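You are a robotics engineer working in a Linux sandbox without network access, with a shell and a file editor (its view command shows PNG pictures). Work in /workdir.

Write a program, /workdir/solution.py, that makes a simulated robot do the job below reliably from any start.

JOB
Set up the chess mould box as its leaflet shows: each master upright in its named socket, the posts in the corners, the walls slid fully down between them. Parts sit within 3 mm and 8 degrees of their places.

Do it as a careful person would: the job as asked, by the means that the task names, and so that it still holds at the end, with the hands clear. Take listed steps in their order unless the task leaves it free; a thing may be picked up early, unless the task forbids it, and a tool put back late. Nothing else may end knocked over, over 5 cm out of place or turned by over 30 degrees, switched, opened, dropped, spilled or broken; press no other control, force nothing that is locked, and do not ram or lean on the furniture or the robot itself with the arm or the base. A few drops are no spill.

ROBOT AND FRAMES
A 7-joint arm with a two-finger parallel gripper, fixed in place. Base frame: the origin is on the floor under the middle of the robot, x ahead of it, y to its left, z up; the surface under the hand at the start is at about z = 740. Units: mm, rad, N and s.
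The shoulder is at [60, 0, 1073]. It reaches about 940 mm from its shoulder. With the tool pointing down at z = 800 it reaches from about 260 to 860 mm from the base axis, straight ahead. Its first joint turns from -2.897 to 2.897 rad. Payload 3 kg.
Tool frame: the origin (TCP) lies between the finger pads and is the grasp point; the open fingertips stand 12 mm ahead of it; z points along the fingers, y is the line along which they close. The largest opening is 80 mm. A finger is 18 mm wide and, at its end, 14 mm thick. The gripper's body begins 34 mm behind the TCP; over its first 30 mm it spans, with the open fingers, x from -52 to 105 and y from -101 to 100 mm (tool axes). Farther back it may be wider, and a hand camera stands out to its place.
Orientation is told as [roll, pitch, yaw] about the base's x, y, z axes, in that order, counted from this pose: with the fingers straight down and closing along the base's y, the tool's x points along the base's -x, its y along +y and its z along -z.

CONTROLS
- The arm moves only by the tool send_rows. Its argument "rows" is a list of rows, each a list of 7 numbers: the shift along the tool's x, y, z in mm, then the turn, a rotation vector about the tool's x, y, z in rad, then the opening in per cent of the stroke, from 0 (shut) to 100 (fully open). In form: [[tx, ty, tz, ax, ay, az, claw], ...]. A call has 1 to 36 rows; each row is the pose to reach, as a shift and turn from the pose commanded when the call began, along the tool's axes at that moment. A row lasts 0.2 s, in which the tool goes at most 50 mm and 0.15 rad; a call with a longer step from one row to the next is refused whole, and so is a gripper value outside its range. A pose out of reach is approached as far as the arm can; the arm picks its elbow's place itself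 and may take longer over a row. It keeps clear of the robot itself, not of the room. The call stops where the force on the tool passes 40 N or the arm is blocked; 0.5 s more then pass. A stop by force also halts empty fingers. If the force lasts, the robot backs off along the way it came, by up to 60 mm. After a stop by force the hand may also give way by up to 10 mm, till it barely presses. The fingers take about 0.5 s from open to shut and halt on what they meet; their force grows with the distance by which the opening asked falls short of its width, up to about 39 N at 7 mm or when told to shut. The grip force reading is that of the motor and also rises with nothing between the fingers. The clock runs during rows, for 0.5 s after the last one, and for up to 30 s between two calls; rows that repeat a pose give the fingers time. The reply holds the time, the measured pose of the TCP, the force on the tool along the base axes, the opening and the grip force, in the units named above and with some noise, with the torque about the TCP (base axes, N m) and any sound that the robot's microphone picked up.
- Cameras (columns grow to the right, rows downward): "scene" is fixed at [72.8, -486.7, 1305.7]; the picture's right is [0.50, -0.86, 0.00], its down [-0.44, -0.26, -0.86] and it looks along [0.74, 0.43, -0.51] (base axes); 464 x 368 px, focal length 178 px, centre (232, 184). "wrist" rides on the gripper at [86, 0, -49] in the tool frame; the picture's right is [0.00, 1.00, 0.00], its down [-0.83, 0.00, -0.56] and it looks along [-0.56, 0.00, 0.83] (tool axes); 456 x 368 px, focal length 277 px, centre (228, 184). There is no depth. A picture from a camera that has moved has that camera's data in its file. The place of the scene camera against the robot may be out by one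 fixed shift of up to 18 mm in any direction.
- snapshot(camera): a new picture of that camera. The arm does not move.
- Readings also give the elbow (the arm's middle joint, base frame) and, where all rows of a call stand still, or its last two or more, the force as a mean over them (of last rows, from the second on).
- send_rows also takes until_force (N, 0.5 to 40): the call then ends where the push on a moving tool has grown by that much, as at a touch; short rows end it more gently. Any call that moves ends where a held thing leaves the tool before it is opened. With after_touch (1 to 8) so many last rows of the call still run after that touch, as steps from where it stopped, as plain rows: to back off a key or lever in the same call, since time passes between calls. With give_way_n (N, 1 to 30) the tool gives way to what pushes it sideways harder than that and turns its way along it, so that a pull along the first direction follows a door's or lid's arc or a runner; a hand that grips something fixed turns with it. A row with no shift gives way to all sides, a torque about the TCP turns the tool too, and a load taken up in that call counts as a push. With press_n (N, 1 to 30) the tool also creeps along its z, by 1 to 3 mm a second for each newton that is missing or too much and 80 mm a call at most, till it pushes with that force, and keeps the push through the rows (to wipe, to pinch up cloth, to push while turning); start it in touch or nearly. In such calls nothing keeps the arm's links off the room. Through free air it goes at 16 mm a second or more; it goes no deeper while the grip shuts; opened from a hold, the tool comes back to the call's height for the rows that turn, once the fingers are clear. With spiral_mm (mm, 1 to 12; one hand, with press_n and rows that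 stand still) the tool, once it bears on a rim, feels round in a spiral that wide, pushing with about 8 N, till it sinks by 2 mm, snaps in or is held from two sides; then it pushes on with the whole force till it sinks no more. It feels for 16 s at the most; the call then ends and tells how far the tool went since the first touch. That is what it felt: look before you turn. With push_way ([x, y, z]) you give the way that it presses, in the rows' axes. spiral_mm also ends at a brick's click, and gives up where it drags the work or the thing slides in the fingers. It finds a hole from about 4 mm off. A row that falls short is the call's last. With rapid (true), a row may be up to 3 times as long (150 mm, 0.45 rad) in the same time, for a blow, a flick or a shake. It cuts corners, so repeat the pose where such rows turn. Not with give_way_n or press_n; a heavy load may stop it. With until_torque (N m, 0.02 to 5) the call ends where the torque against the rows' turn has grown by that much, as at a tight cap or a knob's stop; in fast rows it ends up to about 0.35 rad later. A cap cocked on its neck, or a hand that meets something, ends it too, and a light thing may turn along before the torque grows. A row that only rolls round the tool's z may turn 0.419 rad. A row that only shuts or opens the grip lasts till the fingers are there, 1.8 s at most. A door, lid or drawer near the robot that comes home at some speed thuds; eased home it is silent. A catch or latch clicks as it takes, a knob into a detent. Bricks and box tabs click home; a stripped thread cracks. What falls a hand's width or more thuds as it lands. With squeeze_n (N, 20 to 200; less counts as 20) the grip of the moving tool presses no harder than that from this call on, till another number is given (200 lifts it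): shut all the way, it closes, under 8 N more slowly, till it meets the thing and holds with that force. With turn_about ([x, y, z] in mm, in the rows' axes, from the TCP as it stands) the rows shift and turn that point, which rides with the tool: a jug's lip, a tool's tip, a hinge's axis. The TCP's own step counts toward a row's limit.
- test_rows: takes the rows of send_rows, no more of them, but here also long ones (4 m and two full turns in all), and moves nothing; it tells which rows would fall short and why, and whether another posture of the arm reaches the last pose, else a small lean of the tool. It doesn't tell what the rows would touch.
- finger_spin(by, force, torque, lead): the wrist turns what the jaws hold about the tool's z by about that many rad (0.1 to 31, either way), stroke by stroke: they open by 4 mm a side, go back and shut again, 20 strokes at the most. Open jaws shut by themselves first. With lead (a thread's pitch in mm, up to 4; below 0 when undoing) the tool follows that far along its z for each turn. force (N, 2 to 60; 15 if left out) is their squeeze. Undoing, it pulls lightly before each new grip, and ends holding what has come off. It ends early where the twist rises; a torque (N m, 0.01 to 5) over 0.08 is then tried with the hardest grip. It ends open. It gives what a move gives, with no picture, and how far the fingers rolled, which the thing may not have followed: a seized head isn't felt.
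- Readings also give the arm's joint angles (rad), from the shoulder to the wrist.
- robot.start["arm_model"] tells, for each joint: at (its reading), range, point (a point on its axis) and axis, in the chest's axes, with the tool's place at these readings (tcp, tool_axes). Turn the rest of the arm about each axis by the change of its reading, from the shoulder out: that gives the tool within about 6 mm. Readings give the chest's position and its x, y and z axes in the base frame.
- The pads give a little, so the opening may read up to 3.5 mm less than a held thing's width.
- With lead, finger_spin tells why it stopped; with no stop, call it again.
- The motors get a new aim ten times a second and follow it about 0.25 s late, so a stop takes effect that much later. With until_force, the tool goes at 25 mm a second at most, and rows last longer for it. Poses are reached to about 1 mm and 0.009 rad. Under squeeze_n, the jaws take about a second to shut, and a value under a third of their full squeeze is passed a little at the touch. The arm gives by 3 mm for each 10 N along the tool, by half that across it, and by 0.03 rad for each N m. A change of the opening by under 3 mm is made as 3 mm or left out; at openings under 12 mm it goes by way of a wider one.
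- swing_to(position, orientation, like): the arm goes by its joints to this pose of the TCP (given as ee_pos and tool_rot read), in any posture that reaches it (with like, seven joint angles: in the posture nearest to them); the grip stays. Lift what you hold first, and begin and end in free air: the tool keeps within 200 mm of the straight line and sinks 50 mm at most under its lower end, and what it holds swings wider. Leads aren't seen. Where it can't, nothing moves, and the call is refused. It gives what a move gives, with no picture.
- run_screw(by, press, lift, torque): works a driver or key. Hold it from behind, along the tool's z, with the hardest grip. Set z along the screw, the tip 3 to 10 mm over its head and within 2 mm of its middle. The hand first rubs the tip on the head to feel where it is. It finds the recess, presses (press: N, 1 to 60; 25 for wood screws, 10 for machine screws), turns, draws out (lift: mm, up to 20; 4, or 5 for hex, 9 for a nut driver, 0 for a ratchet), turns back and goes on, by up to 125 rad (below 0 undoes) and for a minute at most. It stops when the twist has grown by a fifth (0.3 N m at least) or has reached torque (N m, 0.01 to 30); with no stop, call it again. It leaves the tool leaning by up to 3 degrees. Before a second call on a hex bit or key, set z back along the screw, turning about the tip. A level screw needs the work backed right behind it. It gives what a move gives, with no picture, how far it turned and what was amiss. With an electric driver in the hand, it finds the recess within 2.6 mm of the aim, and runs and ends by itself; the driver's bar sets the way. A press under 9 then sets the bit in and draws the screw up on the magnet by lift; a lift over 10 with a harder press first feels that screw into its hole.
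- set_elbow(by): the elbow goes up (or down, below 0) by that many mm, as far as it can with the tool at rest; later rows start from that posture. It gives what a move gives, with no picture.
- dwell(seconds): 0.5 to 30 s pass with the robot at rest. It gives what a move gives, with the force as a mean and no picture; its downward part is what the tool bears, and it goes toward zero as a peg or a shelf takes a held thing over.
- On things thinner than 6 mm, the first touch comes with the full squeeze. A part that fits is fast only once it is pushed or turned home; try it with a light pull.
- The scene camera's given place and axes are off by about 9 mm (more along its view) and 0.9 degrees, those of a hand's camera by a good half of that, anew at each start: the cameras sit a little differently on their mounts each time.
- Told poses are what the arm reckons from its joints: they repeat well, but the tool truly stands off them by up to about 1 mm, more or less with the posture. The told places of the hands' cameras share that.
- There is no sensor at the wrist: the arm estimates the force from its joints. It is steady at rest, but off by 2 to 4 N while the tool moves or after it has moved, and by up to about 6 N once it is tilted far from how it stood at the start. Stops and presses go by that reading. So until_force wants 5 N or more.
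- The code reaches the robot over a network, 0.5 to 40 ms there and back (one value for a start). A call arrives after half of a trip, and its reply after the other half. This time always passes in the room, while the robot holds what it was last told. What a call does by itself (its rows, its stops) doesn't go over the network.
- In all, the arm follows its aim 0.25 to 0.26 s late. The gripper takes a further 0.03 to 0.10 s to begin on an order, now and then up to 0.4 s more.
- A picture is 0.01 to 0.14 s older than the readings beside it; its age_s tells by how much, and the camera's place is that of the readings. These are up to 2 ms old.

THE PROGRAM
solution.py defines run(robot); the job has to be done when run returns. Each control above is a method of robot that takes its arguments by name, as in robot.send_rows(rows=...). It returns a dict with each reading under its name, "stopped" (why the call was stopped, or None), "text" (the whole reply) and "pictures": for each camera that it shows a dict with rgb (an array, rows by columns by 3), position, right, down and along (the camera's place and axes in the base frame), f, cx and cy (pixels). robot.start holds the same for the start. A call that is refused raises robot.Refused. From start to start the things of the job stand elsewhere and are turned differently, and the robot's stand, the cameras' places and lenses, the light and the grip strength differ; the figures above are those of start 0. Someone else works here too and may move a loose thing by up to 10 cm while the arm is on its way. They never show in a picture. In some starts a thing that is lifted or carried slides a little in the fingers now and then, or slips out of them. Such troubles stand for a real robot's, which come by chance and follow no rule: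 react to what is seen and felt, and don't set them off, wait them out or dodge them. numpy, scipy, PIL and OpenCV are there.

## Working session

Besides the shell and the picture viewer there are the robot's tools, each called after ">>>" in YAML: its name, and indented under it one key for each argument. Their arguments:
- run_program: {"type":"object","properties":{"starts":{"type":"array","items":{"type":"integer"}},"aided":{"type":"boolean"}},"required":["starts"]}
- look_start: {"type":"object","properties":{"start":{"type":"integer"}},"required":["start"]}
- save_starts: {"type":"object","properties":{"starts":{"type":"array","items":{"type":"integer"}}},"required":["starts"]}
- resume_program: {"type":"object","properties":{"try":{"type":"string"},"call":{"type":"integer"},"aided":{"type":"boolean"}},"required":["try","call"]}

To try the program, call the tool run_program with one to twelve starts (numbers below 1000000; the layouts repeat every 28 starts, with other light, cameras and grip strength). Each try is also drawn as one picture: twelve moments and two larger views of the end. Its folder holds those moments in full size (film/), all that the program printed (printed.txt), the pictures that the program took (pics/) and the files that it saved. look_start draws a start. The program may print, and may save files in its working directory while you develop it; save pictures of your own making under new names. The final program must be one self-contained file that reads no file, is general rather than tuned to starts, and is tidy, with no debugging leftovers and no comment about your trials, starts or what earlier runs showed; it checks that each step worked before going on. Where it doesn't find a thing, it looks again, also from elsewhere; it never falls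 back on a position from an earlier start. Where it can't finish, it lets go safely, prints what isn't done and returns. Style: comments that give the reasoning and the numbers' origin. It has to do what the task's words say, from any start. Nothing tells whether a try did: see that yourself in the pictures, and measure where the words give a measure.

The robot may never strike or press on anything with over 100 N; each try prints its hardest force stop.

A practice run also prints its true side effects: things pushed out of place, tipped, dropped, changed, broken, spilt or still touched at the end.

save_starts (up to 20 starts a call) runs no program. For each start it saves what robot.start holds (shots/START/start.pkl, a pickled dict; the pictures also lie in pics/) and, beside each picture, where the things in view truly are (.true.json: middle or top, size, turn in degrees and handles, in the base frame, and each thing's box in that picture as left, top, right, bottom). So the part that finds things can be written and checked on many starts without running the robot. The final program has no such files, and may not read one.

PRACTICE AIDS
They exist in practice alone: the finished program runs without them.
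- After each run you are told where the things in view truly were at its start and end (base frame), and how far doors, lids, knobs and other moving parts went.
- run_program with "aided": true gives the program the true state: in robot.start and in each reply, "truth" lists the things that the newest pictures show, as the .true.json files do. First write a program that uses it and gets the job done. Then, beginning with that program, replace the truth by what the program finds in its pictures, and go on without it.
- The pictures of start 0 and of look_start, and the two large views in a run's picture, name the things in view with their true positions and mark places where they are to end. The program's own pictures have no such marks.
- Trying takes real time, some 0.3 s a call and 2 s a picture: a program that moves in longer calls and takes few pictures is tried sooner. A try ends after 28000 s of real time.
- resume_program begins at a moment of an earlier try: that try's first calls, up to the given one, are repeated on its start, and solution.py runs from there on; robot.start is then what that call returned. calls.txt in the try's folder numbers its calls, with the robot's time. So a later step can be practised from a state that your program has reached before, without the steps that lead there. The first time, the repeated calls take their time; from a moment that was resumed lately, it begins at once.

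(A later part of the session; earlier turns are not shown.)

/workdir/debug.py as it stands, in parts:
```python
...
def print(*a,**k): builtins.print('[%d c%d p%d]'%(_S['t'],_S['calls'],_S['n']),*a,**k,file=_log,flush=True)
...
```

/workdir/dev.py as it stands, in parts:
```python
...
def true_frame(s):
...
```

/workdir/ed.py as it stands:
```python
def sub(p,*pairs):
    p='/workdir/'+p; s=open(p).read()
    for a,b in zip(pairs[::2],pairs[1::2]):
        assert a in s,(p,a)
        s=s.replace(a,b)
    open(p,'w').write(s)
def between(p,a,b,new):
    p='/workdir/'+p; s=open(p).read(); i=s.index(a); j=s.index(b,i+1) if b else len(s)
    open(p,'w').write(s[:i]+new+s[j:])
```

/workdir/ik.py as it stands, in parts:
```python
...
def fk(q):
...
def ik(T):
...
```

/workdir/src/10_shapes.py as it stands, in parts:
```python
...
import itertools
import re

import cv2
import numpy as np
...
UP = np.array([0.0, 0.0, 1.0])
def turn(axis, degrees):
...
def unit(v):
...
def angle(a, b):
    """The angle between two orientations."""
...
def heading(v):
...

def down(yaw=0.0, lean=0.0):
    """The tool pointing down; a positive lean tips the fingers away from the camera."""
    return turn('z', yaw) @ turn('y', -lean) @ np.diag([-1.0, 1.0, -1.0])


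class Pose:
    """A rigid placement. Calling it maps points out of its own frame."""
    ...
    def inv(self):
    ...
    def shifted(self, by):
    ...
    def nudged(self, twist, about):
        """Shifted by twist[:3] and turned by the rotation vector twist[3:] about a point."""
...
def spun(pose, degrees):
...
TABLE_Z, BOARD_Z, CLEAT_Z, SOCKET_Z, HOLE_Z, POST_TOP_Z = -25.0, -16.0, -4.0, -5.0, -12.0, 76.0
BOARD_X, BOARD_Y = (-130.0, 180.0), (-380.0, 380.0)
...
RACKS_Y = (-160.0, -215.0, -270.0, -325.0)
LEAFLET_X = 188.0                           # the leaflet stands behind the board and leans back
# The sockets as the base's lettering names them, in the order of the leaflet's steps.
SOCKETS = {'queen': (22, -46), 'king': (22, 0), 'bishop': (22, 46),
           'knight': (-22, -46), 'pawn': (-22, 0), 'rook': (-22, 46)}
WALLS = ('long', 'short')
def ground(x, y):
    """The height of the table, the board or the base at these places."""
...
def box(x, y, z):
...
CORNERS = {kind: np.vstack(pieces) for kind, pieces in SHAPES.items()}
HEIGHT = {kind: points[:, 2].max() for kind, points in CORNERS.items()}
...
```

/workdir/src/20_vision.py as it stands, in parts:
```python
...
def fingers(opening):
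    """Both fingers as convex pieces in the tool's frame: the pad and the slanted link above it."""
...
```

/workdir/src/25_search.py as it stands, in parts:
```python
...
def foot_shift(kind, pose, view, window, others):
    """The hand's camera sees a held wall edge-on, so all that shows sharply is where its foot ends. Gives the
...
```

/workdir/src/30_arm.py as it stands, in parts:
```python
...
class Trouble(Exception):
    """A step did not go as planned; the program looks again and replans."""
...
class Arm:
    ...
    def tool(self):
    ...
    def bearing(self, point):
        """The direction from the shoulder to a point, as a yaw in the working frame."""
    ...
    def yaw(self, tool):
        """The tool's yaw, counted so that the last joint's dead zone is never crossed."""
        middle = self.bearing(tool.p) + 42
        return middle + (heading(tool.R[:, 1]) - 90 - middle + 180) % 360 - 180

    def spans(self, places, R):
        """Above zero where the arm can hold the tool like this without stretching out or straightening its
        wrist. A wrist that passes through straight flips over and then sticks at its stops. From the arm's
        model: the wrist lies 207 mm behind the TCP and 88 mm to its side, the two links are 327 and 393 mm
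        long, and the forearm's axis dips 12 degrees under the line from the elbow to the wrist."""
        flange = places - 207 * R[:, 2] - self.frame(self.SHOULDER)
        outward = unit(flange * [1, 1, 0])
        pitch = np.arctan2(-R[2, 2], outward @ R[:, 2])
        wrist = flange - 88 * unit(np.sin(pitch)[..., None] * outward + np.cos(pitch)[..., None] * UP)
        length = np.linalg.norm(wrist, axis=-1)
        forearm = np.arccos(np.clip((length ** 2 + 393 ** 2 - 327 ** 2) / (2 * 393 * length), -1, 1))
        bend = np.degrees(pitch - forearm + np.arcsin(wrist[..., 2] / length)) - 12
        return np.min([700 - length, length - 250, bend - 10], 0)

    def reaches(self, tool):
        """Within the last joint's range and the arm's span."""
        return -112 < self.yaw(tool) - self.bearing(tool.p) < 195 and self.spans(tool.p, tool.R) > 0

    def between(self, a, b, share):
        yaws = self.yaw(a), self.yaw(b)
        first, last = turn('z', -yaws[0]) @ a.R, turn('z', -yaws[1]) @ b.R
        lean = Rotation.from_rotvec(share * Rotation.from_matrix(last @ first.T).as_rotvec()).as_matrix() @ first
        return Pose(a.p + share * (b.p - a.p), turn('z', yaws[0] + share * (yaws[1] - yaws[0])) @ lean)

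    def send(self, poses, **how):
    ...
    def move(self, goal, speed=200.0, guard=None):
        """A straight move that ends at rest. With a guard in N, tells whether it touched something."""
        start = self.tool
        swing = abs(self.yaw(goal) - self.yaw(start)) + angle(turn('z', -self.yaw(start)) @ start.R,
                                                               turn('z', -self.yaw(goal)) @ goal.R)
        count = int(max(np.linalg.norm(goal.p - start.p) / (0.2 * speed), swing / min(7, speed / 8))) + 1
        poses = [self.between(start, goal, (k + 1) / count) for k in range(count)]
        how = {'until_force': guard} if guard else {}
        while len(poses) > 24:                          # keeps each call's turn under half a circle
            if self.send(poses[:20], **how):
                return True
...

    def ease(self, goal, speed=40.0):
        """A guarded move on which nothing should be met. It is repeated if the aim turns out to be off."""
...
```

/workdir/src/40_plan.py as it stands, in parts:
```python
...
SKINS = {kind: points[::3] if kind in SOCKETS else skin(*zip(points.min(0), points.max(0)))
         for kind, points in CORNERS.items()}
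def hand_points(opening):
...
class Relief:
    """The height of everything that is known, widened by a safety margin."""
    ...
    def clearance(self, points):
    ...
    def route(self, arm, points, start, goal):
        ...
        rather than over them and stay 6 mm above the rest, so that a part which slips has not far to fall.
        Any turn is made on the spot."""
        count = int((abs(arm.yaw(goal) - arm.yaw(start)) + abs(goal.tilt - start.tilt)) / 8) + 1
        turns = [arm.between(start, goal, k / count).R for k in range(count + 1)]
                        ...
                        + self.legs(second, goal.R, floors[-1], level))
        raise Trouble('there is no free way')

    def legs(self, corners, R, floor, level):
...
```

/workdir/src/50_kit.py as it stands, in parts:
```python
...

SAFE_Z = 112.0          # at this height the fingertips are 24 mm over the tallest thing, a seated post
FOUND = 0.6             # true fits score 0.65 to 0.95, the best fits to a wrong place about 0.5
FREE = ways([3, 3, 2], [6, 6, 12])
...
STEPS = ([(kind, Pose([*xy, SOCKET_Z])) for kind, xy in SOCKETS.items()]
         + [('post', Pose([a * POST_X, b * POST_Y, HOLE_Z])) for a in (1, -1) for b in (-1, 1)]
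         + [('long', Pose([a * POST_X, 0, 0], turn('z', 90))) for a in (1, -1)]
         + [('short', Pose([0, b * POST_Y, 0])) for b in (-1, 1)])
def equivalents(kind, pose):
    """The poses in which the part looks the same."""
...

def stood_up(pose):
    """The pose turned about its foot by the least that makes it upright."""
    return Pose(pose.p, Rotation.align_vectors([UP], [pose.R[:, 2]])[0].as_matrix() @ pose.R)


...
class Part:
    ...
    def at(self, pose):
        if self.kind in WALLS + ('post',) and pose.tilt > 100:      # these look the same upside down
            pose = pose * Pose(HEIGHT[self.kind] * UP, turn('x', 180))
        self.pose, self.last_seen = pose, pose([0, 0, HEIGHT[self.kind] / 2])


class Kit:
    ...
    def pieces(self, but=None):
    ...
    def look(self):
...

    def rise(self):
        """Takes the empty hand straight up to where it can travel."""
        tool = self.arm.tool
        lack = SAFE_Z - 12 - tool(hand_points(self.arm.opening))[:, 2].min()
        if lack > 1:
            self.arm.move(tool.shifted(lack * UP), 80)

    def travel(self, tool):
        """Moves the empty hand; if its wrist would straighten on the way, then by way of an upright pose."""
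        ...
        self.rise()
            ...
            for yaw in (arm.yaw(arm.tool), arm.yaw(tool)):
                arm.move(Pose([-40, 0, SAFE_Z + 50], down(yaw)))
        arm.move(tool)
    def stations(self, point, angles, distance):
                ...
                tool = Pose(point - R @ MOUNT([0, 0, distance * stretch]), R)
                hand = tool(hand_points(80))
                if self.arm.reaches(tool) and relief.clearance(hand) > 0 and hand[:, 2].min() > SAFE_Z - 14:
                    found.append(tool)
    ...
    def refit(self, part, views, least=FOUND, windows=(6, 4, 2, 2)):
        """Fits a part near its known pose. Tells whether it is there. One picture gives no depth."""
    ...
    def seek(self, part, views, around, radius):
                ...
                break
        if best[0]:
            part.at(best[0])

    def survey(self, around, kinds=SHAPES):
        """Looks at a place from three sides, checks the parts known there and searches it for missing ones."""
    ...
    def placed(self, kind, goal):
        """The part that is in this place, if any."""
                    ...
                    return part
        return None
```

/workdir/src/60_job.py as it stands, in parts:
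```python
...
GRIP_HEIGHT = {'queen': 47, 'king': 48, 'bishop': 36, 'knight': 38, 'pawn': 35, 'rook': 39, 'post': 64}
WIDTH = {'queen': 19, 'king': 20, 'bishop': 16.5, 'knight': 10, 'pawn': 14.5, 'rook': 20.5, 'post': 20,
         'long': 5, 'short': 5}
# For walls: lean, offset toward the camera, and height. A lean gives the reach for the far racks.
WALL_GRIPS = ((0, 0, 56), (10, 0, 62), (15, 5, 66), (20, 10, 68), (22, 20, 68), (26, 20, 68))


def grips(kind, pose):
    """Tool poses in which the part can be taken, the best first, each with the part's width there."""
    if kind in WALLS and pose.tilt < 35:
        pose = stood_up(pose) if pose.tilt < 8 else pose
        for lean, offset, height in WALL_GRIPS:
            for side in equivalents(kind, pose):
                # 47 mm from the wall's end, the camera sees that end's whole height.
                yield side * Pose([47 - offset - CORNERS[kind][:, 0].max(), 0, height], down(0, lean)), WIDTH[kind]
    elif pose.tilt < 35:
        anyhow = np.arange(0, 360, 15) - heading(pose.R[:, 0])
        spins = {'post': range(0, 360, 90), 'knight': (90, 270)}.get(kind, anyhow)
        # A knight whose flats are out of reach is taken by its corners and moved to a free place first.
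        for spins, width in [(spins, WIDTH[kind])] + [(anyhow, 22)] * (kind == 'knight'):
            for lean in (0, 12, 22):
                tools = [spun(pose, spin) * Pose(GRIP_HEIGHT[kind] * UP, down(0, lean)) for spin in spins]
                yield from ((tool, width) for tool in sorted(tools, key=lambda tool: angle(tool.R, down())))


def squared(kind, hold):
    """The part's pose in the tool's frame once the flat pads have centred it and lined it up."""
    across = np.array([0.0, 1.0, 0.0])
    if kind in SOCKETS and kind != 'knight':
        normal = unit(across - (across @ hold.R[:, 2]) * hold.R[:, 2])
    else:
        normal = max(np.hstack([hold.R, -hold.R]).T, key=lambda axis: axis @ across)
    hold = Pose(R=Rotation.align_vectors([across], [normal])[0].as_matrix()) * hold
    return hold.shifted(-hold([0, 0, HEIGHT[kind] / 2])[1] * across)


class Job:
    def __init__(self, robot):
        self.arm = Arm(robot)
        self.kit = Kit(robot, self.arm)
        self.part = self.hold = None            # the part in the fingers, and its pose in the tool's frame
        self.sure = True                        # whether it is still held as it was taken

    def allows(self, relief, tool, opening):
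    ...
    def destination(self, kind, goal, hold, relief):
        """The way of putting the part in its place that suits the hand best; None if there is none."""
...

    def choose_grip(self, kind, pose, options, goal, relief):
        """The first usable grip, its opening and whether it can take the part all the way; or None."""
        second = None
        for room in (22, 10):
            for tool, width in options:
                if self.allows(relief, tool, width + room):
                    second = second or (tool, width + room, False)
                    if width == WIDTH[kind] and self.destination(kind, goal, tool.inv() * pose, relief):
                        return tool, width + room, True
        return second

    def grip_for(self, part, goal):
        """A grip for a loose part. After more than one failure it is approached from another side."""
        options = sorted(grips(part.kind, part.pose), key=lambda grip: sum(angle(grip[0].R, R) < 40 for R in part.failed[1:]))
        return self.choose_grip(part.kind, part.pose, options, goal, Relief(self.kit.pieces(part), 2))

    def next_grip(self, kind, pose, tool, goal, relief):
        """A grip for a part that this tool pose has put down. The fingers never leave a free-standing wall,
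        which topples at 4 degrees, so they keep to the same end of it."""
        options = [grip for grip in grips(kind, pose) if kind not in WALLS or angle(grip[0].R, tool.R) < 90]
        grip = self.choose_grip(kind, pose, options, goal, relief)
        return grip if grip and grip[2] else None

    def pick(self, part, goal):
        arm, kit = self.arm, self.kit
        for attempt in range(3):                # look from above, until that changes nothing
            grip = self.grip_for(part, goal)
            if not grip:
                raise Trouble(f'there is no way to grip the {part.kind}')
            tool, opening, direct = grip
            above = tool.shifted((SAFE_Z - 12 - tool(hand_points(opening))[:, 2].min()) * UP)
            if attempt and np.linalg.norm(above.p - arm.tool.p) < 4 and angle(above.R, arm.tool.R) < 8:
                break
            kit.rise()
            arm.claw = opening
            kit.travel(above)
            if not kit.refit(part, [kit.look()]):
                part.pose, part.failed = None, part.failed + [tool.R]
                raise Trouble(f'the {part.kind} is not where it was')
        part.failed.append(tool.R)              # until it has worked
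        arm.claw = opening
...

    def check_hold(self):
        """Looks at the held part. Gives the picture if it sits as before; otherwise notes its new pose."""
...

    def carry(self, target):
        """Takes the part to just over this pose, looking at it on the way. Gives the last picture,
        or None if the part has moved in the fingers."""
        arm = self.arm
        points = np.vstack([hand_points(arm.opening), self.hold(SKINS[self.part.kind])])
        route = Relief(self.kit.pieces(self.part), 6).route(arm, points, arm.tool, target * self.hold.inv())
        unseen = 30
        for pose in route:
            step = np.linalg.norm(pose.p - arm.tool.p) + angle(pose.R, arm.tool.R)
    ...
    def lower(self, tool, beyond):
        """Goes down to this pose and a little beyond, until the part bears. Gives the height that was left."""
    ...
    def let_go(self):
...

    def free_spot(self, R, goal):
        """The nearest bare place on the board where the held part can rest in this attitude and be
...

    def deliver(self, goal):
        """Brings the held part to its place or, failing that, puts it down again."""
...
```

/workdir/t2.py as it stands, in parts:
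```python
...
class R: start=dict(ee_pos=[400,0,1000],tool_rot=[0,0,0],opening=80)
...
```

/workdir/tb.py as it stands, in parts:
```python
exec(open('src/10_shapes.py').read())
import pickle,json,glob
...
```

View /workdir/v/a.png

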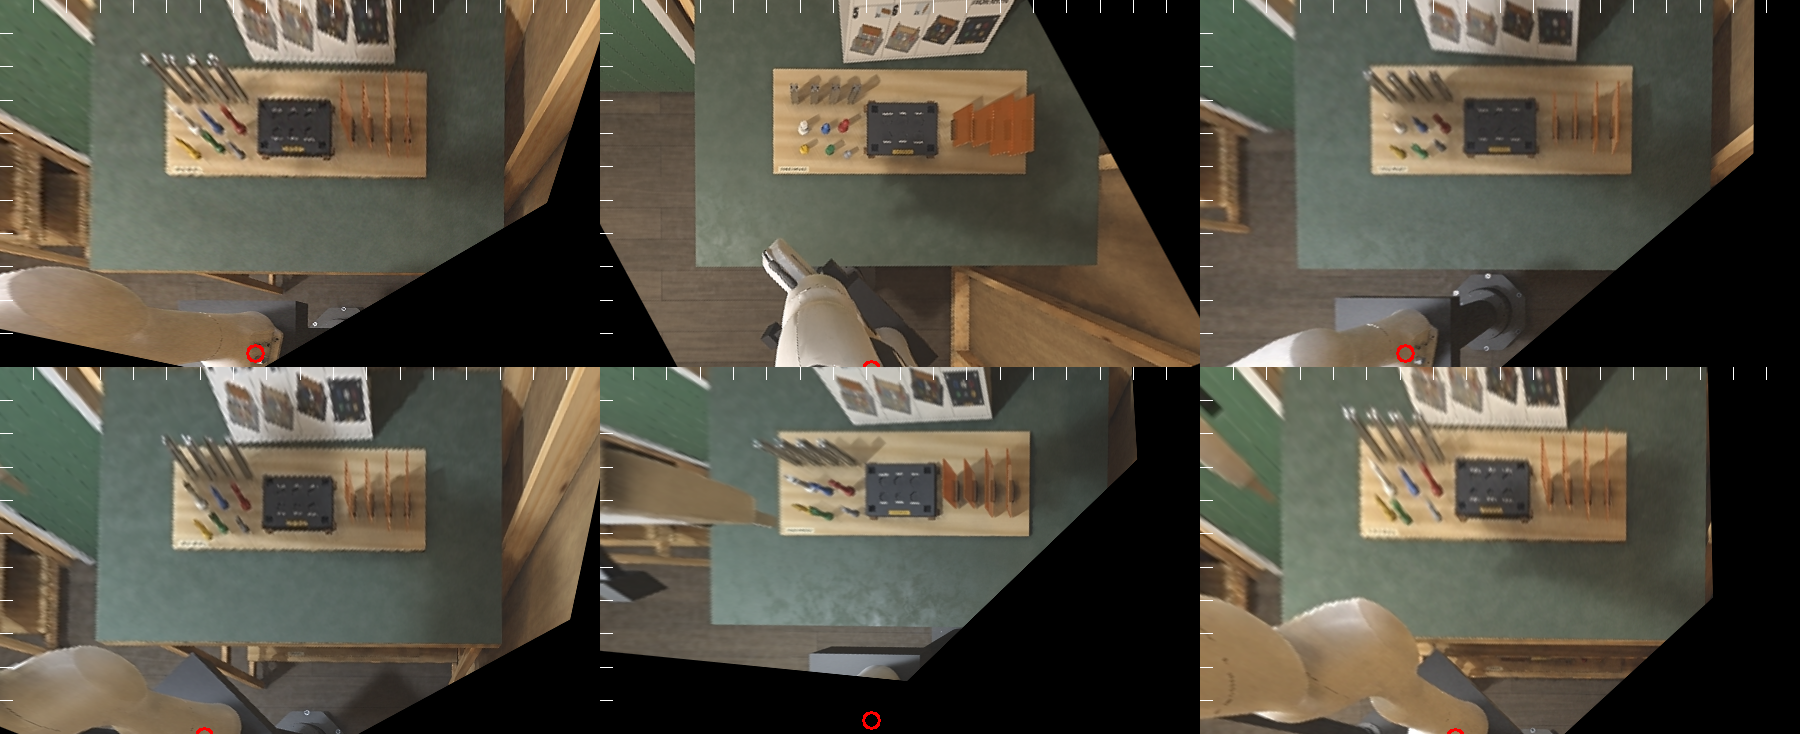

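```bash
cd /workdir && cp -r src src_018
cat > e.py <<'E'
from ed import *
between('src/30_arm.py','    def spans(self','    def between(self','''    def spans(self, places, R):
        """Above zero where the arm can hold the tool like this without stretching out, straightening its wrist
        or reaching the last joint's stops. A wrist that passes through straight flips over and then sticks.
        From the arm's model: the wrist lies 207 mm behind the TCP and 88 mm to its side, the two links are 327
        and 393 mm long, the forearm's axis dips 12 degrees under the line from the elbow to the wrist, and the
        last joint cannot go from 119 to 151 degrees."""
        flange = places - 207 * R[:, 2] - self.frame(self.SHOULDER)
        outward = unit(flange * [1, 1, 0])

        def dipped(by):
            return np.cos(by)[..., None] * outward - np.sin(by)[..., None] * UP

        wrist = flange - 88 * dipped(np.arctan2(-R[2, 2], outward @ R[:, 2]) - np.pi / 2)
        length = np.linalg.norm(wrist, axis=-1)
        dip = (np.arccos(np.clip((length ** 2 + 393 ** 2 - 327 ** 2) / (2 * 393 * length), -1, 1))
               - np.arcsin(wrist[..., 2] / length) + np.radians(12))
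        bend = dipped(dip + np.pi / 2) @ R[:, 2] + 0.6 * abs(np.cross(UP, outward) @ R[:, 2])
        roll = np.degrees(np.arctan2(dipped(dip) @ R[:, 1], -dipped(dip) @ R[:, 0]))
        return np.min([700 - length, length - 250, np.degrees(bend) - 10, abs((roll + 45) % 360 - 180) - 26], 0)

    def reaches(self, tool):
        return self.spans(tool.p, tool.R) > 0

''')
E
python3 e.py; cat > q.py <<'E'
from ik import *
class A(Arm):
    def __init__(s): s.frame=Pose()
a=A(); rng=np.random.default_rng(0); out=[]
while len(out)<250:
    T=Pose([rng.uniform(330,880),0,rng.uniform(760,950)],down(rng.uniform(-138,222),rng.uniform(-90,45)))
    m=a.spans(T.p,T.R)
    if not 0<m<12: continue
    # continuation from an upright pose, as the arm would do
    y=a.yaw(T); S=Pose([600,0,900],down(y)); q,_=ik(S)
    q[6]=(q[6]+3.9)%(2*np.pi)-3.9; ok=True
    for t in np.linspace(0,1,9)[1:]:
        U=a.between(Pose(T.p*[.7,0,1]+[180,0,0],down(y)),T,t)
        def f(q):
            P=fk(q); return np.r_[P.p-U.p,300*Rotation.from_matrix(P.R.T@U.R).as_rotvec(),30*q[2]]
        r=least_squares(f,q); q=r.x
    out.append([*np.degrees(q[3:]),np.abs(r.fun[:6]).max(),m,T.p[0],y,180-T.tilt])
o=np.array(out); print(np.percentile(o[:,:5],[0,2,50,98,100],axis=0))
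print(o[(abs(o[:,1])>140)|(o[:,2]<6)|(o[:,3]>117)|(o[:,3]<-207)|(o[:,4]>1)|(o[:,0]>172)].round()[:25])
E
time python3 q.py
```

```text
[[  52.95 -112.77    9.55 -368.14    0.  ]
 [  54.4   -99.44   10.66 -272.43    0.  ]
 [ 128.37    1.15   29.88  -40.08    0.  ]
 [ 166.11  106.21   98.4   106.2     0.  ]
 [ 177.8   112.84  137.47  156.04    0.  ]]
[[ 128.   40.   16. -239.    0.    4.  671.  204.   28.]
 [ 128.   35.   12. -247.    0.    3.  618.  215.   13.]
 [ 107.   63.   20. -272.    0.    7.  746.  216.   32.]
 [ 112.   66.   19. -273.    0.    5.  732.  214.   33.]
 [ 178. -105.   82.    4.    0.    5.  343.  145.   81.]
 [  84.  109.   54. -313.    0.    2.  871. -137.   79.]
 [ 162.  113.   87. -368.    0.    1.  414.  216.   84.]
 [ 157.   40.   17. -254.    0.   10.  488.  219.   18.]
 [ 164.  -39.   26.  156.    0.    2.  361. -118.   18.]
 [  83.   50.   17. -248.    0.    7.  858.  204.   36.]
 [ 106.   68.   14. -264.    0.    0.  777.  204.   40.]
 [ 147.   63.   18. -277.    0.    6.  540.  221.   26.]
 [ 124.   49.   20. -267.    0.   11.  658. -137.   22.]
 [ 128.   43.   20. -262.    0.   12.  641. -137.   21.]
 [ 176. -111.   76.    0.    0.    3.  362.  145.   76.]
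 [ 174. -113.   89.    9.    0.    2.  367.  150.   85.]
 [  97.   53.   18. -254.    0.    8.  811.  207.   35.]
 [ 139.  -73.   34.  146.    0.    4.  520.  -73.   33.]
 [ 109.   72.   24. -286.    0.    8.  737.  221.   36.]
 [ 122.   46.   13. -257.    0.    4.  657.  215.   18.]
 [ 139.   53.   12. -268.    0.    1.  563.  221.   16.]]
real	0m19.820s
user	0m19.904s
sys	0m0.052s
```

```bash
cd /workdir && cat > e.py <<'E'
from ed import *
sub('src/30_arm.py','''        roll = np.degrees(np.arctan2(dipped(dip) @ R[:, 1], -dipped(dip) @ R[:, 0]))
        return np.min([700 - length, length - 250, np.degrees(bend) - 10, abs((roll + 45) % 360 - 180) - 26], 0)
''','''        yaw = wrapped(heading(R[:, 1]) - 90 - heading(outward.T).T, 42)
        roll = wrapped(np.degrees(np.arctan2(-dipped(dip) @ R[:, 1], -dipped(dip) @ R[:, 0])), yaw)
        return np.min([700 - length, length - 280, np.degrees(bend) - 10, 150 - abs(yaw - 42), 148 - abs(roll - 42)], 0)
''','''last joint cannot go from 119 to 151 degrees."""''','''last joint turns the tool from -119 to 209 degrees."""''','''        middle = self.bearing(tool.p) + 42
        return middle + (heading(tool.R[:, 1]) - 90 - middle + 180) % 360 - 180
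''','''        return wrapped(heading(tool.R[:, 1]) - 90, self.bearing(tool.p) + 42)
''')
sub('src/10_shapes.py','''def down(yaw''','''def wrapped(degrees, middle):
    return middle + (degrees - middle + 180) % 360 - 180


def down(yaw''')
E
python3 e.py; python3 q.py; python3 t2.py 1 4 13 21 10
```

```text
[[  52.95 -112.77   10.2  -189.72    0.  ]
 [  54.4   -99.4    11.37 -186.7     0.  ]
 [ 126.52   -0.17   39.15  -27.37    0.  ]
 [ 160.98  103.8    98.4   102.7     0.  ]
 [ 174.4   106.15  137.47  105.43    0.  ]]
[[ 174. -113.   89.    9.    0.    2.  367.  150.   85.]]
1 45 715 po:-0/12 lo:0/0>-90 z2 L990 lo:0/0>-90 z2 L417 sh:0/0>0 z2 L43 sh:0/0>0 z2 L622 
4 0 719 lo:0/10>-90 z3 L945 lo:0/22>90 z2 L412 sh:0/0>0 z2 L43 sh:0/0>0 z2 L622 
13 45 765 po:90/12 lo:0/15>-90 z2 L1069 lo:0/26!! sh:0/0>0 z2 L43 sh:0/10>0 z2 L621 
21 0 665 lo:0/0>-90 z2 L1069 lo:0/0>-90 z2 L417 sh:0/0>0 z2 L43 sh:0/0>0 z2 L622 
10 45 748 lo:0/10>-90 z3 L942 lo:0/15>-90 z2 L412 sh:0/0>0 z2 L43 sh:0/0>0 z2 L622 ['pawn']
```

```bash
cd /workdir && sed -i 's/148 - abs(roll - 42)/154 - abs(roll - 42)/' src/30_arm.py && sed -i 's/len(out)<250/len(out)<500/' q.py && python3 q.py; python3 t2.py 4 13
```

```text
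[[  51.1  -112.77    9.71 -369.47    0.  ]
 [  54.26 -103.46   10.85 -188.46    0.  ]
 [ 125.29   -0.85   38.78  -24.79    0.  ]
 [ 160.95  102.59  115.05  105.73    0.  ]
 [ 174.4   108.12  137.47  110.24    0.  ]]
[[ 174. -113.   89.    9.    0.    2.  367.  150.   85.]
 [ 151.  108.   90. -363.    0.    0.  469. -137.   89.]
 [ 169.   99.   86. -369.    0.   12.  356.  220.   84.]]
4 0 719 lo:0/10>-90 z3 L945 lo:0/22>90 z2 L412 sh:0/0>0 z2 L43 sh:0/0>0 z2 L622 
13 45 765 po:90/12 lo:0/15>-90 z2 L1001 lo:0/26!! sh:0/0>0 z2 L43 sh:0/10>0 z2 L621 
```

```bash
cd /workdir && cat > q2.py <<'E'
from ik import *
class A(Arm):
    def __init__(s): pass
for s in (13,4):
  a=A(); B,_=true_frame(s); a.frame=B.inv()
  for lean,off,h in WALL_GRIPS[2:]:
    o=''
    for x in (56,-56):
      for yaw in (-90,90):
        T=Pose([x,0,0],turn('z',yaw))*Pose([47-off-76.5,0,h],down(0,lean)); q,e=ik(B*T)
        o+=' | x%d y%d m%.0f q5 %.0f q7 %.0f q4 %.0f'%(x,yaw,a.spans(T.p,T.R),*np.degrees(q[[4,6,3]]))
    print(s,lean,o)
E
python3 q2.py
```

```text
13 15  | x56 y-90 m22 q5 -19 q7 89 q4 76 | x56 y90 m-9 q5 14 q7 241 q4 46 | x-56 y-90 m15 q5 -25 q7 93 q4 108 | x-56 y90 m43 q5 16 q7 232 q4 91
13 20  | x56 y-90 m15 q5 -26 q7 94 q4 77 | x56 y90 m-19 q5 18 q7 241 q4 31 | x-56 y-90 m6 q5 -33 q7 101 q4 108 | x-56 y90 m47 q5 20 q7 229 q4 87
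13 22  | x56 y-90 m12 q5 -29 q7 97 q4 78 | x56 y90 m-27 q5 19 q7 240 q4 26 | x-56 y-90 m2 q5 -37 q7 105 q4 109 | x-56 y90 m48 q5 21 q7 228 q4 84
13 26  | x56 y-90 m7 q5 -34 q7 101 q4 78 | x56 y90 m-34 q5 22 q7 239 q4 26 | x-56 y-90 m-5 q5 -43 q7 110 q4 108 | x-56 y90 m51 q5 24 q7 226 q4 82
4 15  | x56 y-90 m22 q5 -22 q7 87 q4 94 | x56 y90 m32 q5 15 q7 -126 q4 70 | x-56 y-90 m16 q5 -29 q7 91 q4 119 | x-56 y90 m40 q5 16 q7 -134 q4 101
4 20  | x56 y-90 m14 q5 -30 q7 95 q4 95 | x56 y90 m20 q5 18 q7 -128 q4 65 | x-56 y-90 m4 q5 -39 q7 101 q4 120 | x-56 y90 m45 q5 20 q7 -137 q4 97
4 22  | x56 y-90 m10 q5 -33 q7 98 q4 95 | x56 y90 m11 q5 19 q7 -129 q4 60 | x-56 y-90 m-2 q5 -43 q7 106 q4 120 | x-56 y90 m47 q5 20 q7 -138 q4 94
4 26  | x56 y-90 m3 q5 -39 q7 103 q4 96 | x56 y90 m3 q5 22 q7 -130 q4 55 | x-56 y-90 m-10 q5 -50 q7 112 q4 120 | x-56 y90 m50 q5 23 q7 -140 q4 91
```

```bash
cd /workdir && cat > e.py <<'E'
from ed import *
between('src/30_arm.py','        flange = places - 207','    def reaches(','''        flange = places - 207 * R[:, 2] - self.frame(self.SHOULDER)
        aside, bends = np.cross(R[:, 2], np.cross(flange, UP)), []
        for _ in range(2):                      # the wrist's side depends on the forearm, and that on the wrist
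            wrist = flange + 88 * unit(aside)
            outward, length = unit(wrist * [1, 1, 0]), np.linalg.norm(wrist, axis=-1, keepdims=True)
            dip = (np.arccos(np.clip((length ** 2 + 393 ** 2 - 327 ** 2) / (2 * 393 * length), -1, 1))
                   - np.arcsin(wrist[..., 2:] / length) + np.radians(12))
            x, y, z = ((np.cos(dip) * outward - np.sin(dip) * UP) @ R).T
            aside = -np.array([x, y]).T @ R[:, :2].T
            bends.append(np.degrees(0.6 * abs(np.cross(UP, outward) @ R[:, 2])
                                    - (np.sin(dip) * outward + np.cos(dip) * UP) @ R[:, 2]))
        yaw = wrapped(heading(R[:, 1]) - 90 - heading(flange.T).T, 42)
        roll = wrapped(heading([-x, -y]).T, yaw)
        return np.min([210 - abs(length[..., 0] - 490), np.min(bends, 0) - 10, 158 - abs(yaw - 42), 154 - abs(roll - 42)], 0)

''')
sub('src/30_arm.py','x, y, z = ((','x, y, _ = ((','np.cross(R[:, 2], np.cross(flange, UP))','np.cross(np.cross(flange, UP), R[:, 2])')
E
python3 e.py; python3 q2.py; python3 q.py
```

```text
13 15  | x56 y-90 m22 q5 -19 q7 89 q4 76 | x56 y90 m-9 q5 14 q7 241 q4 46 | x-56 y-90 m16 q5 -25 q7 93 q4 108 | x-56 y90 m43 q5 16 q7 232 q4 91
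13 20  | x56 y-90 m16 q5 -26 q7 94 q4 77 | x56 y90 m-19 q5 18 q7 241 q4 31 | x-56 y-90 m8 q5 -33 q7 101 q4 108 | x-56 y90 m47 q5 20 q7 229 q4 87
13 22  | x56 y-90 m13 q5 -29 q7 97 q4 78 | x56 y90 m-27 q5 19 q7 240 q4 26 | x-56 y-90 m4 q5 -37 q7 105 q4 109 | x-56 y90 m48 q5 21 q7 228 q4 84
13 26  | x56 y-90 m9 q5 -34 q7 101 q4 78 | x56 y90 m-34 q5 22 q7 239 q4 26 | x-56 y-90 m-2 q5 -43 q7 110 q4 108 | x-56 y90 m51 q5 24 q7 226 q4 82
4 15  | x56 y-90 m23 q5 -22 q7 87 q4 94 | x56 y90 m32 q5 15 q7 -126 q4 70 | x-56 y-90 m18 q5 -29 q7 91 q4 119 | x-56 y90 m40 q5 16 q7 -134 q4 101
4 20  | x56 y-90 m15 q5 -30 q7 95 q4 95 | x56 y90 m20 q5 18 q7 -128 q4 65 | x-56 y-90 m7 q5 -39 q7 101 q4 120 | x-56 y90 m45 q5 20 q7 -137 q4 97
4 22  | x56 y-90 m11 q5 -33 q7 98 q4 95 | x56 y90 m11 q5 19 q7 -129 q4 60 | x-56 y-90 m3 q5 -43 q7 106 q4 120 | x-56 y90 m47 q5 20 q7 -138 q4 94
4 26  | x56 y-90 m5 q5 -39 q7 103 q4 96 | x56 y90 m2 q5 22 q7 -130 q4 55 | x-56 y-90 m-4 q5 -50 q7 112 q4 120 | x-56 y90 m50 q5 23 q7 -140 q4 91
[[  52.64 -110.92    9.52 -363.22    0.  ]
 [  54.15 -103.28   10.75 -192.92    0.  ]
 [ 125.45   -0.88   36.55  -18.16    0.  ]
 [ 161.76  104.87  112.9   107.      0.  ]
 [ 166.45  111.41  137.47  112.02    0.  ]]
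[[ 151.  108.   90. -363.    0.    5.  469. -137.   89.]]
```

```bash
cd /workdir && cat > e.py <<'E'
from ed import *
sub('src/30_arm.py','''        return np.min([210 - abs(length[..., 0] - 490), np.min(bends, 0) - 10, 158 - abs(yaw - 42), 154 - abs(roll - 42)], 0)
''','''        return np.min([700 - length[..., 0], length[..., 0] - 280, np.min(bends, 0) - 10,
                       157 - abs(yaw - 42), 157 - abs(roll - 42)], 0)
''','''        swing = abs(self.yaw(goal) - self.yaw(start)) + angle(turn('z', -self.yaw(start)) @ start.R,
                                                               turn('z', -self.yaw(goal)) @ goal.R)
        count = int(max(np.linalg.norm(goal.p - start.p) / (0.2 * speed), swing / min(7, speed / 8))) + 1
''','''        count = int(max(np.linalg.norm(goal.p - start.p) / (0.2 * speed), self.swing(start, goal) / min(7, speed / 8))) + 1
''','''    def between(self''','''    def swing(self, a, b):
        """How far the tool turns and leans from one pose to the other."""
        return abs(self.yaw(b) - self.yaw(a)) + angle(turn('z', -self.yaw(a)) @ a.R, turn('z', -self.yaw(b)) @ b.R)

    def between(self''')
sub('src/40_plan.py','int((abs(arm.yaw(goal) - arm.yaw(start)) + abs(goal.tilt - start.tilt)) / 8) + 1','int(arm.swing(start, goal) / 8) + 1')
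sub('src/10_shapes.py','''LEAFLET_X =''','''BENCH_X, BENCH_Y = -400.0, 600.0            # the table's front and side edges
LEAFLET_X =''')
sub('src/50_kit.py','''SAFE_Z = 112.0          # at this height the fingertips are 24 mm over the tallest thing, a seated post
''','','''def stood_up(pose):
    """The pose turned about its foot by the least that makes it upright."""
    return Pose(pose.p, Rotation.align_vectors([UP], [pose.R[:, 2]])[0].as_matrix() @ pose.R)
''','''def stood_up(pose, axis=None):
    """The pose turned about its foot by the least that makes it, or the given direction, upright."""
    return Pose(pose.p, Rotation.align_vectors([UP], [pose.R[:, 2] if axis is None else axis])[0].as_matrix() @ pose.R)


def upside_down(kind, pose):
    return pose * Pose(HEIGHT[kind] * UP, turn('x', 180))
''','''            pose = pose * Pose(HEIGHT[self.kind] * UP, turn('x', 180))
        self.pose, self.last_seen = pose, pose([0, 0, HEIGHT[self.kind] / 2])''','''            pose = upside_down(self.kind, pose)
        self.pose, self.last_seen = pose, pose.p''','''    def rise(self):
        """Takes the empty hand straight up to where it can travel."""
        tool = self.arm.tool
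        lack = SAFE_Z - 12 - tool(hand_points(self.arm.opening))[:, 2].min()
        if lack > 1:
            self.arm.move(tool.shifted(lack * UP), 80)
''','''    def headroom(self, tool, opening=80):
        """How far the hand is above the height at which it can travel: 24 mm over the posts or anything taller."""
        tops = [part.pose(CORNERS[part.kind])[:, 2].max() for part in self.parts if part.pose]
        return tool(hand_points(opening))[:, 2].min() - max(tops + [POST_TOP_Z]) - 24

    def rise(self):
        """Takes the empty hand straight up to where it can travel."""
        lack = -self.headroom(self.arm.tool, self.arm.opening)
        if lack > 1:
            self.arm.move(self.arm.tool.shifted(lack * UP), 80)
''','Pose([-40, 0, SAFE_Z + 50], down(yaw))','Pose([-40, 0, 180], down(yaw))','''                hand = tool(hand_points(80))
                if self.arm.reaches(tool) and relief.clearance(hand) > 0 and hand[:, 2].min() > SAFE_Z - 14:''','''                if self.arm.reaches(tool) and relief.clearance(tool(hand_points(80))) > 0 and self.headroom(tool) > -2:''',
'''        if best[0]:
            part.at(best[0])
''','''        pose = best[0]
        if pose and part.kind == 'post' and pose.tilt > 80 and part.last_seen is not None:
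            # A post's ends look alike, but it topples away from where its foot came down.
            pose = min(pose, upside_down('post', pose), key=lambda pose: np.linalg.norm(pose.p - part.last_seen))
        if pose:
            part.at(pose)
''')
between('src/60_job.py','# For walls: lean','def squared','''# For walls: lean, offset toward the camera, and height. A lean gives the reach for the far racks.
WALL_GRIPS = ((0, 0, 56), (10, 0, 62), (15, 5, 66), (20, 10, 68), (22, 20, 68), (26, 20, 68))
# A wall that stands on its end is taken by a corner; the last grip only serves to move it.
CORNER_GRIPS = ((26, 20, 68), (42, 20, 68), (90, 20, 68))


class Grip(typing.NamedTuple):
    tool: Pose
    width: float            # of the part, between the pads
    useful: bool            # whether the part can be put upright, or into its place, from this grip
    room: float = 0.0       # how much wider the fingers are opened


def fingertip(lean):
    """How far the fingers' lowest corner is under the TCP."""
    return 12 * np.cos(np.radians(lean)) + 9 * np.sin(np.radians(lean))


def wall_grips(kind, pose):
    half = CORNERS[kind][:, 0].max()
    if abs(pose.R[2, 1]) > 0.8:
        # A wall that lies flat is 2 mm narrower than the open jaws, which take it by its long edges.
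        face = Pose(pose([0, 0, HEIGHT[kind] / 2]), pose.R @ turn('x', 90 * np.sign(-pose.R[2, 1])))
        for offset, lean in itertools.product((0, 25, -20, 45), (15, 0)):
            for side in equivalents(kind, face):
                if offset < half - 12:
                    yield Grip(side * Pose([-offset, 0, fingertip(lean) - 1.7], down(0, lean)), HEIGHT[kind], True)
        return
    standing = pose.tilt < 55
    for lean, offset, height in WALL_GRIPS if standing else CORNER_GRIPS:
        for way_up in [stood_up(pose) if pose.tilt < 8 else pose] + [upside_down(kind, pose)] * (not standing):
            for side in equivalents(kind, way_up):
                # 47 mm from the wall's end, the camera sees that end's whole height.
                tool = side * Pose([47 - offset - half, 0, height], down(0, lean))
                if tool.tilt > 100:
                    yield Grip(tool, WIDTH[kind], lean < 90)


def grips(kind, pose):
    """The ways in which the part can be taken, the best first."""
    if kind in WALLS:
        yield from wall_grips(kind, pose)
    elif pose.tilt < 45:
        anyhow = np.arange(0, 360, 15) - heading(pose.R[:, 0])
        spins = {'post': range(0, 360, 90), 'knight': (90, 270)}.get(kind, anyhow)
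        # A knight whose flats are out of reach is taken by its corners and moved to a free place first.
        for spins, width in [(spins, WIDTH[kind])] + [(anyhow, 22)] * (kind == 'knight'):
            for lean in (0, 12, 22):
                tools = [spun(pose, spin) * Pose(GRIP_HEIGHT[kind] * UP, down(0, lean)) for spin in spins]
                for tool in sorted(tools, key=lambda tool: angle(tool.R, down())):
                    yield Grip(tool, width, width == WIDTH[kind])
    else:
        # A piece that lies is taken across, from its head's side: then the hand clears the ground when the
        # piece is swung upright. 24 degrees is as far as the camera lets the hand lean that way.
        for back, lean in ((180, 24), (180, 0), (0, 0)):
            point = pose([0, 0, GRIP_HEIGHT[kind] + 3])
            point[2] = max(point[2], ground(*point[:2]) + fingertip(lean) + 1)
            tool = Pose(point, down(heading(pose.R[:, 2]) + back, lean))
            yield Grip(tool, max(WIDTH[kind], 18), lean > 0 or back > 0 and kind == 'post')


def resting_attitudes(kind, pose, tool, taken):
    """Groups of attitudes in which a held part could be put down, those nearest to its purpose first."""
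    yield [stood_up(pose).R]
    if kind in WALLS:
        yield [stood_up(pose, pose.R[:, 0] * np.sign(pose.R[:, 0] @ (tool.R[:, 0] - tool.R[:, 2]))).R]
        return
    if kind in SOCKETS:     # the feet are so wide that a master rights itself from over 30 degrees
        for lean in (10, 20):
            yield [Rotation.from_rotvec(np.radians(lean) * stood_up(Pose(R=tool.R), pose.R[:, 2]).R[:, 1]).as_matrix()
                   @ stood_up(pose).R]
    yield [taken]


''')
between('src/60_job.py','    def choose_grip','    def check_hold','''    def choose_grip(self, kind, pose, options, goal, relief):
        """The first grip for which there is room, a useful one if possible; or None."""
        second = None
        for room in (22, 10):
            for grip in options:
                grip = grip._replace(room=min(room, 80 - grip.width))
                if self.allows(relief, grip.tool, grip.width + grip.room):
                    second = second or grip._replace(useful=False)
                    if grip.useful and (not stands(kind, pose) or self.destination(kind, goal, grip.tool.inv() * pose, relief)):
                        return grip
        return second

    def grip_for(self, part, goal):
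        """A grip for a loose part. After more than one failure it is approached from another side."""
        options = sorted(grips(part.kind, part.pose), key=lambda grip: sum(angle(grip.tool.R, R) < 40 for R in part.failed[1:]))
        return self.choose_grip(part.kind, part.pose, options, goal, Relief(self.kit.pieces(part), 2))

    def next_grip(self, kind, pose, tool, goal, relief):
        """A useful grip for a part that this tool pose has put down. A free-standing wall topples at 4 degrees,
        so fingers that are on its faces stay round it, and at the same end."""
        options = [grip for grip in grips(kind, pose) if not on_faces(kind, pose, tool) or grip.tool.R[:, 1] @ tool.R[:, 1] > 0]
        grip = self.choose_grip(kind, pose, options, goal, relief)
        return grip if grip and grip.useful else None

    def pick(self, part, goal):
        arm, kit = self.arm, self.kit
        for attempt in range(3):                # look from above, until that changes nothing
            grip = self.grip_for(part, goal)
            if not grip:
                raise Trouble(f'there is no way to grip the {part.kind}')
            above = grip.tool.shifted(-min(kit.headroom(grip.tool, grip.width + grip.room), 0) * UP)
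            if attempt and np.linalg.norm(above.p - arm.tool.p) < 4 and angle(above.R, arm.tool.R) < 8:
                break
            kit.rise()
            arm.claw = grip.width + grip.room
            kit.travel(above)
            if not kit.refit(part, [kit.look()]):
                part.pose, part.failed = None, part.failed + [grip.tool.R]
                raise Trouble(f'the {part.kind} is not where it was')
        part.failed.append(grip.tool.R)         # until it has worked
        arm.claw = grip.width + grip.room
        arm.move(above)
        self.take(part, grip)
        part.failed.pop()

    def straddle(self, part, tool):
        """Gets the fingers round a flat wall, for which their 1 mm to spare is too little: one finger goes down
        well outside it and pushes it over a little, and then the other one follows."""
        across = tool.R[:, 1]
        rolled = tool.nudged([0, 0, 1.2, *np.radians(5.5) * tool.R[:, 0]], tool([0, 40, 12]))
        for pose in (rolled.shifted(4 * across + 15 * UP), rolled.shifted(4 * across), rolled.shifted(-2.5 * across)):
            self.arm.ease(pose)
        part.at(part.pose.shifted(-1.5 * across))
        return tool.shifted(-2.5 * across)

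    def take(self, part, grip):
        """Brings the open fingers round the part, looks once more and shuts them."""
        arm, kit, kind = self.arm, self.kit, part.kind
        arm.ease(self.straddle(part, grip.tool) if grip.width > 70 else grip.tool)
        before, view = part.pose, kit.look()
        if not kit.refit(part, [view], 0.45) or np.linalg.norm(part.pose.p - before.p) > 4:
            part.pose = None
            raise Trouble(f'the {kind} is not between the fingers')
        pose = upside_down(kind, part.pose) if kind in WALLS and part.pose.R[:, 2] @ view.tool.R[:, 2] > 0.1 else part.pose
        self.part, self.hold, self.taken = part, view.tool.inv() * pose, view.tool.R
        self.sure = grip.useful and stands(kind, pose)
        arm.grip(0)
        if abs(arm.opening - grip.width) < 3:
            self.hold = squared(kind, self.hold)
        elif self.sure or arm.opening < 2:
            self.let_go()
            raise Trouble(f'the grip on the {kind} is {arm.opening} mm wide')
        if kind in WALLS and self.sure:         # it still stands on the board, so only its place lengthwise is open
            view = kit.look()
            shift = foot_shift(kind, view.tool * self.hold, view, 12, kit.pieces(part))
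            if shift is not None:
                self.hold = self.hold.shifted(shift @ view.tool.R)

''')
sub('src/60_job.py','''def fingertip(''','''def stands(kind, pose):
    """Whether a part is upright enough to be taken straight to its place."""
    return pose.tilt < (8 if kind in WALLS else 45)


def on_faces(kind, pose, tool):
    return kind in WALLS and abs(pose.R[:, 1] @ tool.R[:, 1]) > 0.8


def fingertip(''','''        self.sure = True                        # whether it is still held as it was taken
''','''        self.taken = None                       # the tool's orientation when it took the part
        self.sure = True                        # whether the hold is good enough to seat the part
''','''    def carry(self, target):
        """Takes the part to just over this pose, looking at it on the way. Gives the last picture,
        or None if the part has moved in the fingers."""
        arm = self.arm
        points = np.vstack([hand_points(arm.opening), self.hold(SKINS[self.part.kind])])
        route = Relief(self.kit.pieces(self.part), 6).route(arm, points, arm.tool, target * self.hold.inv())
        unseen = 30
''','''    def route_to(self, target):
        points = np.vstack([hand_points(self.arm.opening), self.hold(SKINS[self.part.kind])])
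        return Relief(self.kit.pieces(self.part), 6).route(self.arm, points, self.arm.tool, target * self.hold.inv())

    def carry(self, target):
        """Takes the part to just over this pose, looking at it on the way. Gives the last picture,
        or None if the part has moved in the fingers."""
        arm, route, unseen = self.arm, self.route_to(target), 30
        if not route:
            raise Trouble('there is no free way')
''')
sub('src/40_plan.py',"        raise Trouble('there is no free way')\n","        return None\n",'Any turn is made on the spot."""','Any turn is made on the spot. None if there is no way."""')
between('src/60_job.py','    def free_spot(','    def deliver(','''    def free_spot(self, R, goal, wide, narrow):
        """The nearest bare place, on the board or in front of it, where the held part can rest in this
        attitude and be gripped again. Of the two reliefs, the wide one keeps it well away from other things."""
        kind, body = self.part.kind, SKINS[self.part.kind] @ R.T
        rest = Pose(-body[:, 2].min() * UP, R)
        tool = rest * self.hold.inv()
        floor = wide.floor(np.vstack([rest(SKINS[kind]), tool(hand_points(min(self.arm.opening + 8, 80)))]))[::3, ::3]
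        x, y = wide.CORNER[:, None, None] + 6 * wide.CELL * np.indices(floor.shape)
        free = (floor <= ground(x, y) + 0.1) & (ground(x, y) < 0)
        for dx, dy in box(*zip(body.min(0)[:2] - 8, body.max(0)[:2] + 8), (0,))[:, :2]:
            free &= (ground(x + dx, y + dy) == ground(x, y)) & (x + dx > BENCH_X + 90) & (abs(y + dy) < BOARD_Y[1])
        places = np.dstack([x, y, ground(x, y)])[free]
        places = places[self.arm.spans(tool.p + places, tool.R) > 3]
        places = places[np.argsort(np.linalg.norm(places - self.part.pose.p, axis=1))]
        for place in places[np.unique(np.arange(len(places) ** 0.5).astype(int) ** 2)]:      # ever more thinly
            if self.next_grip(kind, rest.shifted(place), tool.shifted(place), goal, narrow):
                return rest.shifted(place)
        return None

    def resting_place(self, goal):
        """Where and how to put the held part down so that the next grip brings it nearer to its place."""
        pose, reliefs = self.arm.tool * self.hold, [Relief(self.kit.pieces(self.part), margin) for margin in (14, 6)]
        for R in resting_attitudes(self.part.kind, pose, self.arm.tool, self.taken @ self.hold.R):
            spots = filter(None, (self.free_spot(turn('z', yaw) @ R, goal, *reliefs) for yaw in range(0, 360, 20)))
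            for spot in sorted(spots, key=lambda spot: np.linalg.norm(spot.p - pose.p) + angle(spot.R, pose.R))[:5]:
                if self.route_to(spot.shifted(6 * UP)):
                    return spot
        raise Trouble('there is no room to put the part down')

    def set_down(self, goal):
        """Puts the part down so that it can be gripped anew."""
        arm, kit, spot = self.arm, self.kit, self.resting_place(goal)
        if not self.carry(spot.shifted(6 * UP)):
            return
        tool = spot * self.hold.inv()
        self.lower(tool, 15)
        part = self.let_go()
        part.at(spot)
        if on_faces(part.kind, spot, tool):
            kit.refit(part, [kit.look()], 0.45, (14, 8, 4, 2, 2))
            grip = self.next_grip(part.kind, part.pose, tool, goal, Relief(kit.pieces(part), 2))
            self.take(part, grip or Grip(arm.tool, WIDTH[part.kind], False))
        else:
            arm.move(arm.tool * Pose([0, 0, -25]), 40)
            kit.survey(spot.p)

''')
sub('src/60_job.py','yield [stood_up(pose).R]','yield stood_up(pose).R','''yield [stood_up(pose, pose.R[:, 0] * np.sign(pose.R[:, 0] @ (tool.R[:, 0] - tool.R[:, 2]))).R]''','''yield stood_up(pose, pose.R[:, 0] * np.sign(pose.R[:, 0] @ (tool.R[:, 0] - tool.R[:, 2]))).R''',
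'''            yield [Rotation.from_rotvec(np.radians(lean) * stood_up(Pose(R=tool.R), pose.R[:, 2]).R[:, 1]).as_matrix()
                   @ stood_up(pose).R]
    yield [taken]''','''            yield stood_up(pose, pose.R[:, 2] - np.tan(np.radians(lean)) * tool.R[:, 2]).R
    yield taken''','Groups of attitudes in which a held part could be put down, those nearest to its purpose first.','Attitudes in which a held part could be put down, the nearest to upright first.')
sub('src/10_shapes.py','import re\n','import re\nimport typing\n')
E
python3 e.py; cat > t4.py <<'E'
from dev import *
# offline: plan the recovery of fallen parts
class R: start=dict(ee_pos=[400,0,1000],tool_rot=[0,0,0],opening=80)
rng=np.random.default_rng(int(sys.argv[1]))
for trial in range(int(sys.argv[2])):
    s=int(rng.choice([0,1,4,13,21,22,2,3])); kind=sys.argv[3+trial%(len(sys.argv)-3)]
    B,things=true_frame(s); job=Job(R); arm=job.arm; arm.frame=B.inv(); kit=job.kit
    for k,p in things: next(q for q in kit.parts if q.kind==k and not q.pose).at(p if k in WALLS else spun(p,90))
    for k,goal in STEPS:
        part=min([q for q in kit.parts if q.kind==k and not any(q is kit.placed(*st) for st in STEPS)],key=lambda q:np.linalg.norm(q.pose.p) if q.pose else 999)
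        if k==kind: break
        part.at(goal)
    part.pose=None; rel=Relief(kit.pieces(),3)
    while 1:
        Rr=turn('z',rng.uniform(0,360))@turn('x',90 if kind in WALLS+('post',) else 99)
        x,y=(rng.uniform(-200,100),rng.uniform(-350,300)) if kind in WALLS else (rng.uniform(-140,60),rng.uniform(60,300))
        p=Pose([x,y,ground(x,y)-(SKINS[kind]@Rr.T)[:,2].min()],Rr); P=p(SKINS[kind])
        if rel.clearance(P)>-.1 and ground(*p([0,0,HEIGHT[kind]/2])[:2])==ground(x,y): break
    part.at(p); o='%d %s (%.0f,%.0f):'%(s,kind,x,y); t=time.time(); g=None
    for step in range(6):
        g=g or job.grip_for(part,goal)
        if not g: o+=' NOGRIP'; break
        o+=' grip(t%.0f%s)'%(180-g.tool.tilt,'' if g.useful else '!')
        if g.useful and stands(kind,part.pose): o+=' OK'; break
        pose=upside_down(kind,part.pose) if kind in WALLS and part.pose.R[:,2]@g.tool.R[:,2]>.1 else part.pose
        job.part=part; job.hold=g.tool.inv()*pose; job.taken=g.tool.R; arm.aim=B*g.tool; arm.opening=g.width
        try: spot=job.resting_place(goal)
        except Trouble: o+=' NOSPOT'; break
        r=job.route_to(spot.shifted(6*UP)); tool=spot*job.hold.inv()
        o+=' ->(%.0f,%.0f t%.0f tool y%.0f t%.0f zmax%.0f)'%(*spot.p[:2],spot.tilt,arm.yaw(tool),180-tool.tilt,max((q*job.hold)(CORNERS[kind])[:,2].min() for q in r))
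        part.at(spot if spot.tilt>30 else stood_up(spot)); g=job.next_grip(kind,part.pose,tool,goal,Relief(kit.pieces(part),2)) if on_faces(kind,spot,tool) else None
    print(o,'%.0fs'%(time.time()-t),flush=True)
E
python3 t4.py 0 10 long short pawn post king
```

```text
2 long (-37,258): grip(t15) ->(-48,200 t90 tool y63 t75 zmax51) grip(t48) ->(-108,224 t0 tool y93 t42 zmax58) grip(t0) OK 12s
22 short (-199,207): grip(t15) ->(-204,212 t90 tool y114 t75 zmax19) grip(t64) ->(-192,200 t0 tool y64 t26 zmax13) grip(t0) OK 9s
21 pawn (-105,267): NOGRIP 0s
0 post (-80,161): grip(t0) ->(-108,176 t0 tool y-115 t90 zmax44) grip(t0) OK 4s
13 king (-63,299): grip(t0!) ->(-60,320 t10 tool y92 t89 zmax30) grip(t0) OK 8s
0 long (-83,-262): grip(t15) ->(-144,-268 t90 tool y-112 t75 zmax44) grip(t48) ->(-228,-268 t0 tool y18 t42 zmax56) grip(t0) OK 9s
21 short (-83,229): grip(t15) ->(-84,224 t90 tool y122 t75 zmax19) grip(t48) ->(-84,224 t0 tool y72 t42 zmax16) grip(t0) OK 9s
22 pawn (-15,80): NOGRIP 0s
13 post (-73,96): NOGRIP 0s
2 king (-100,286): NOGRIP 0s
```

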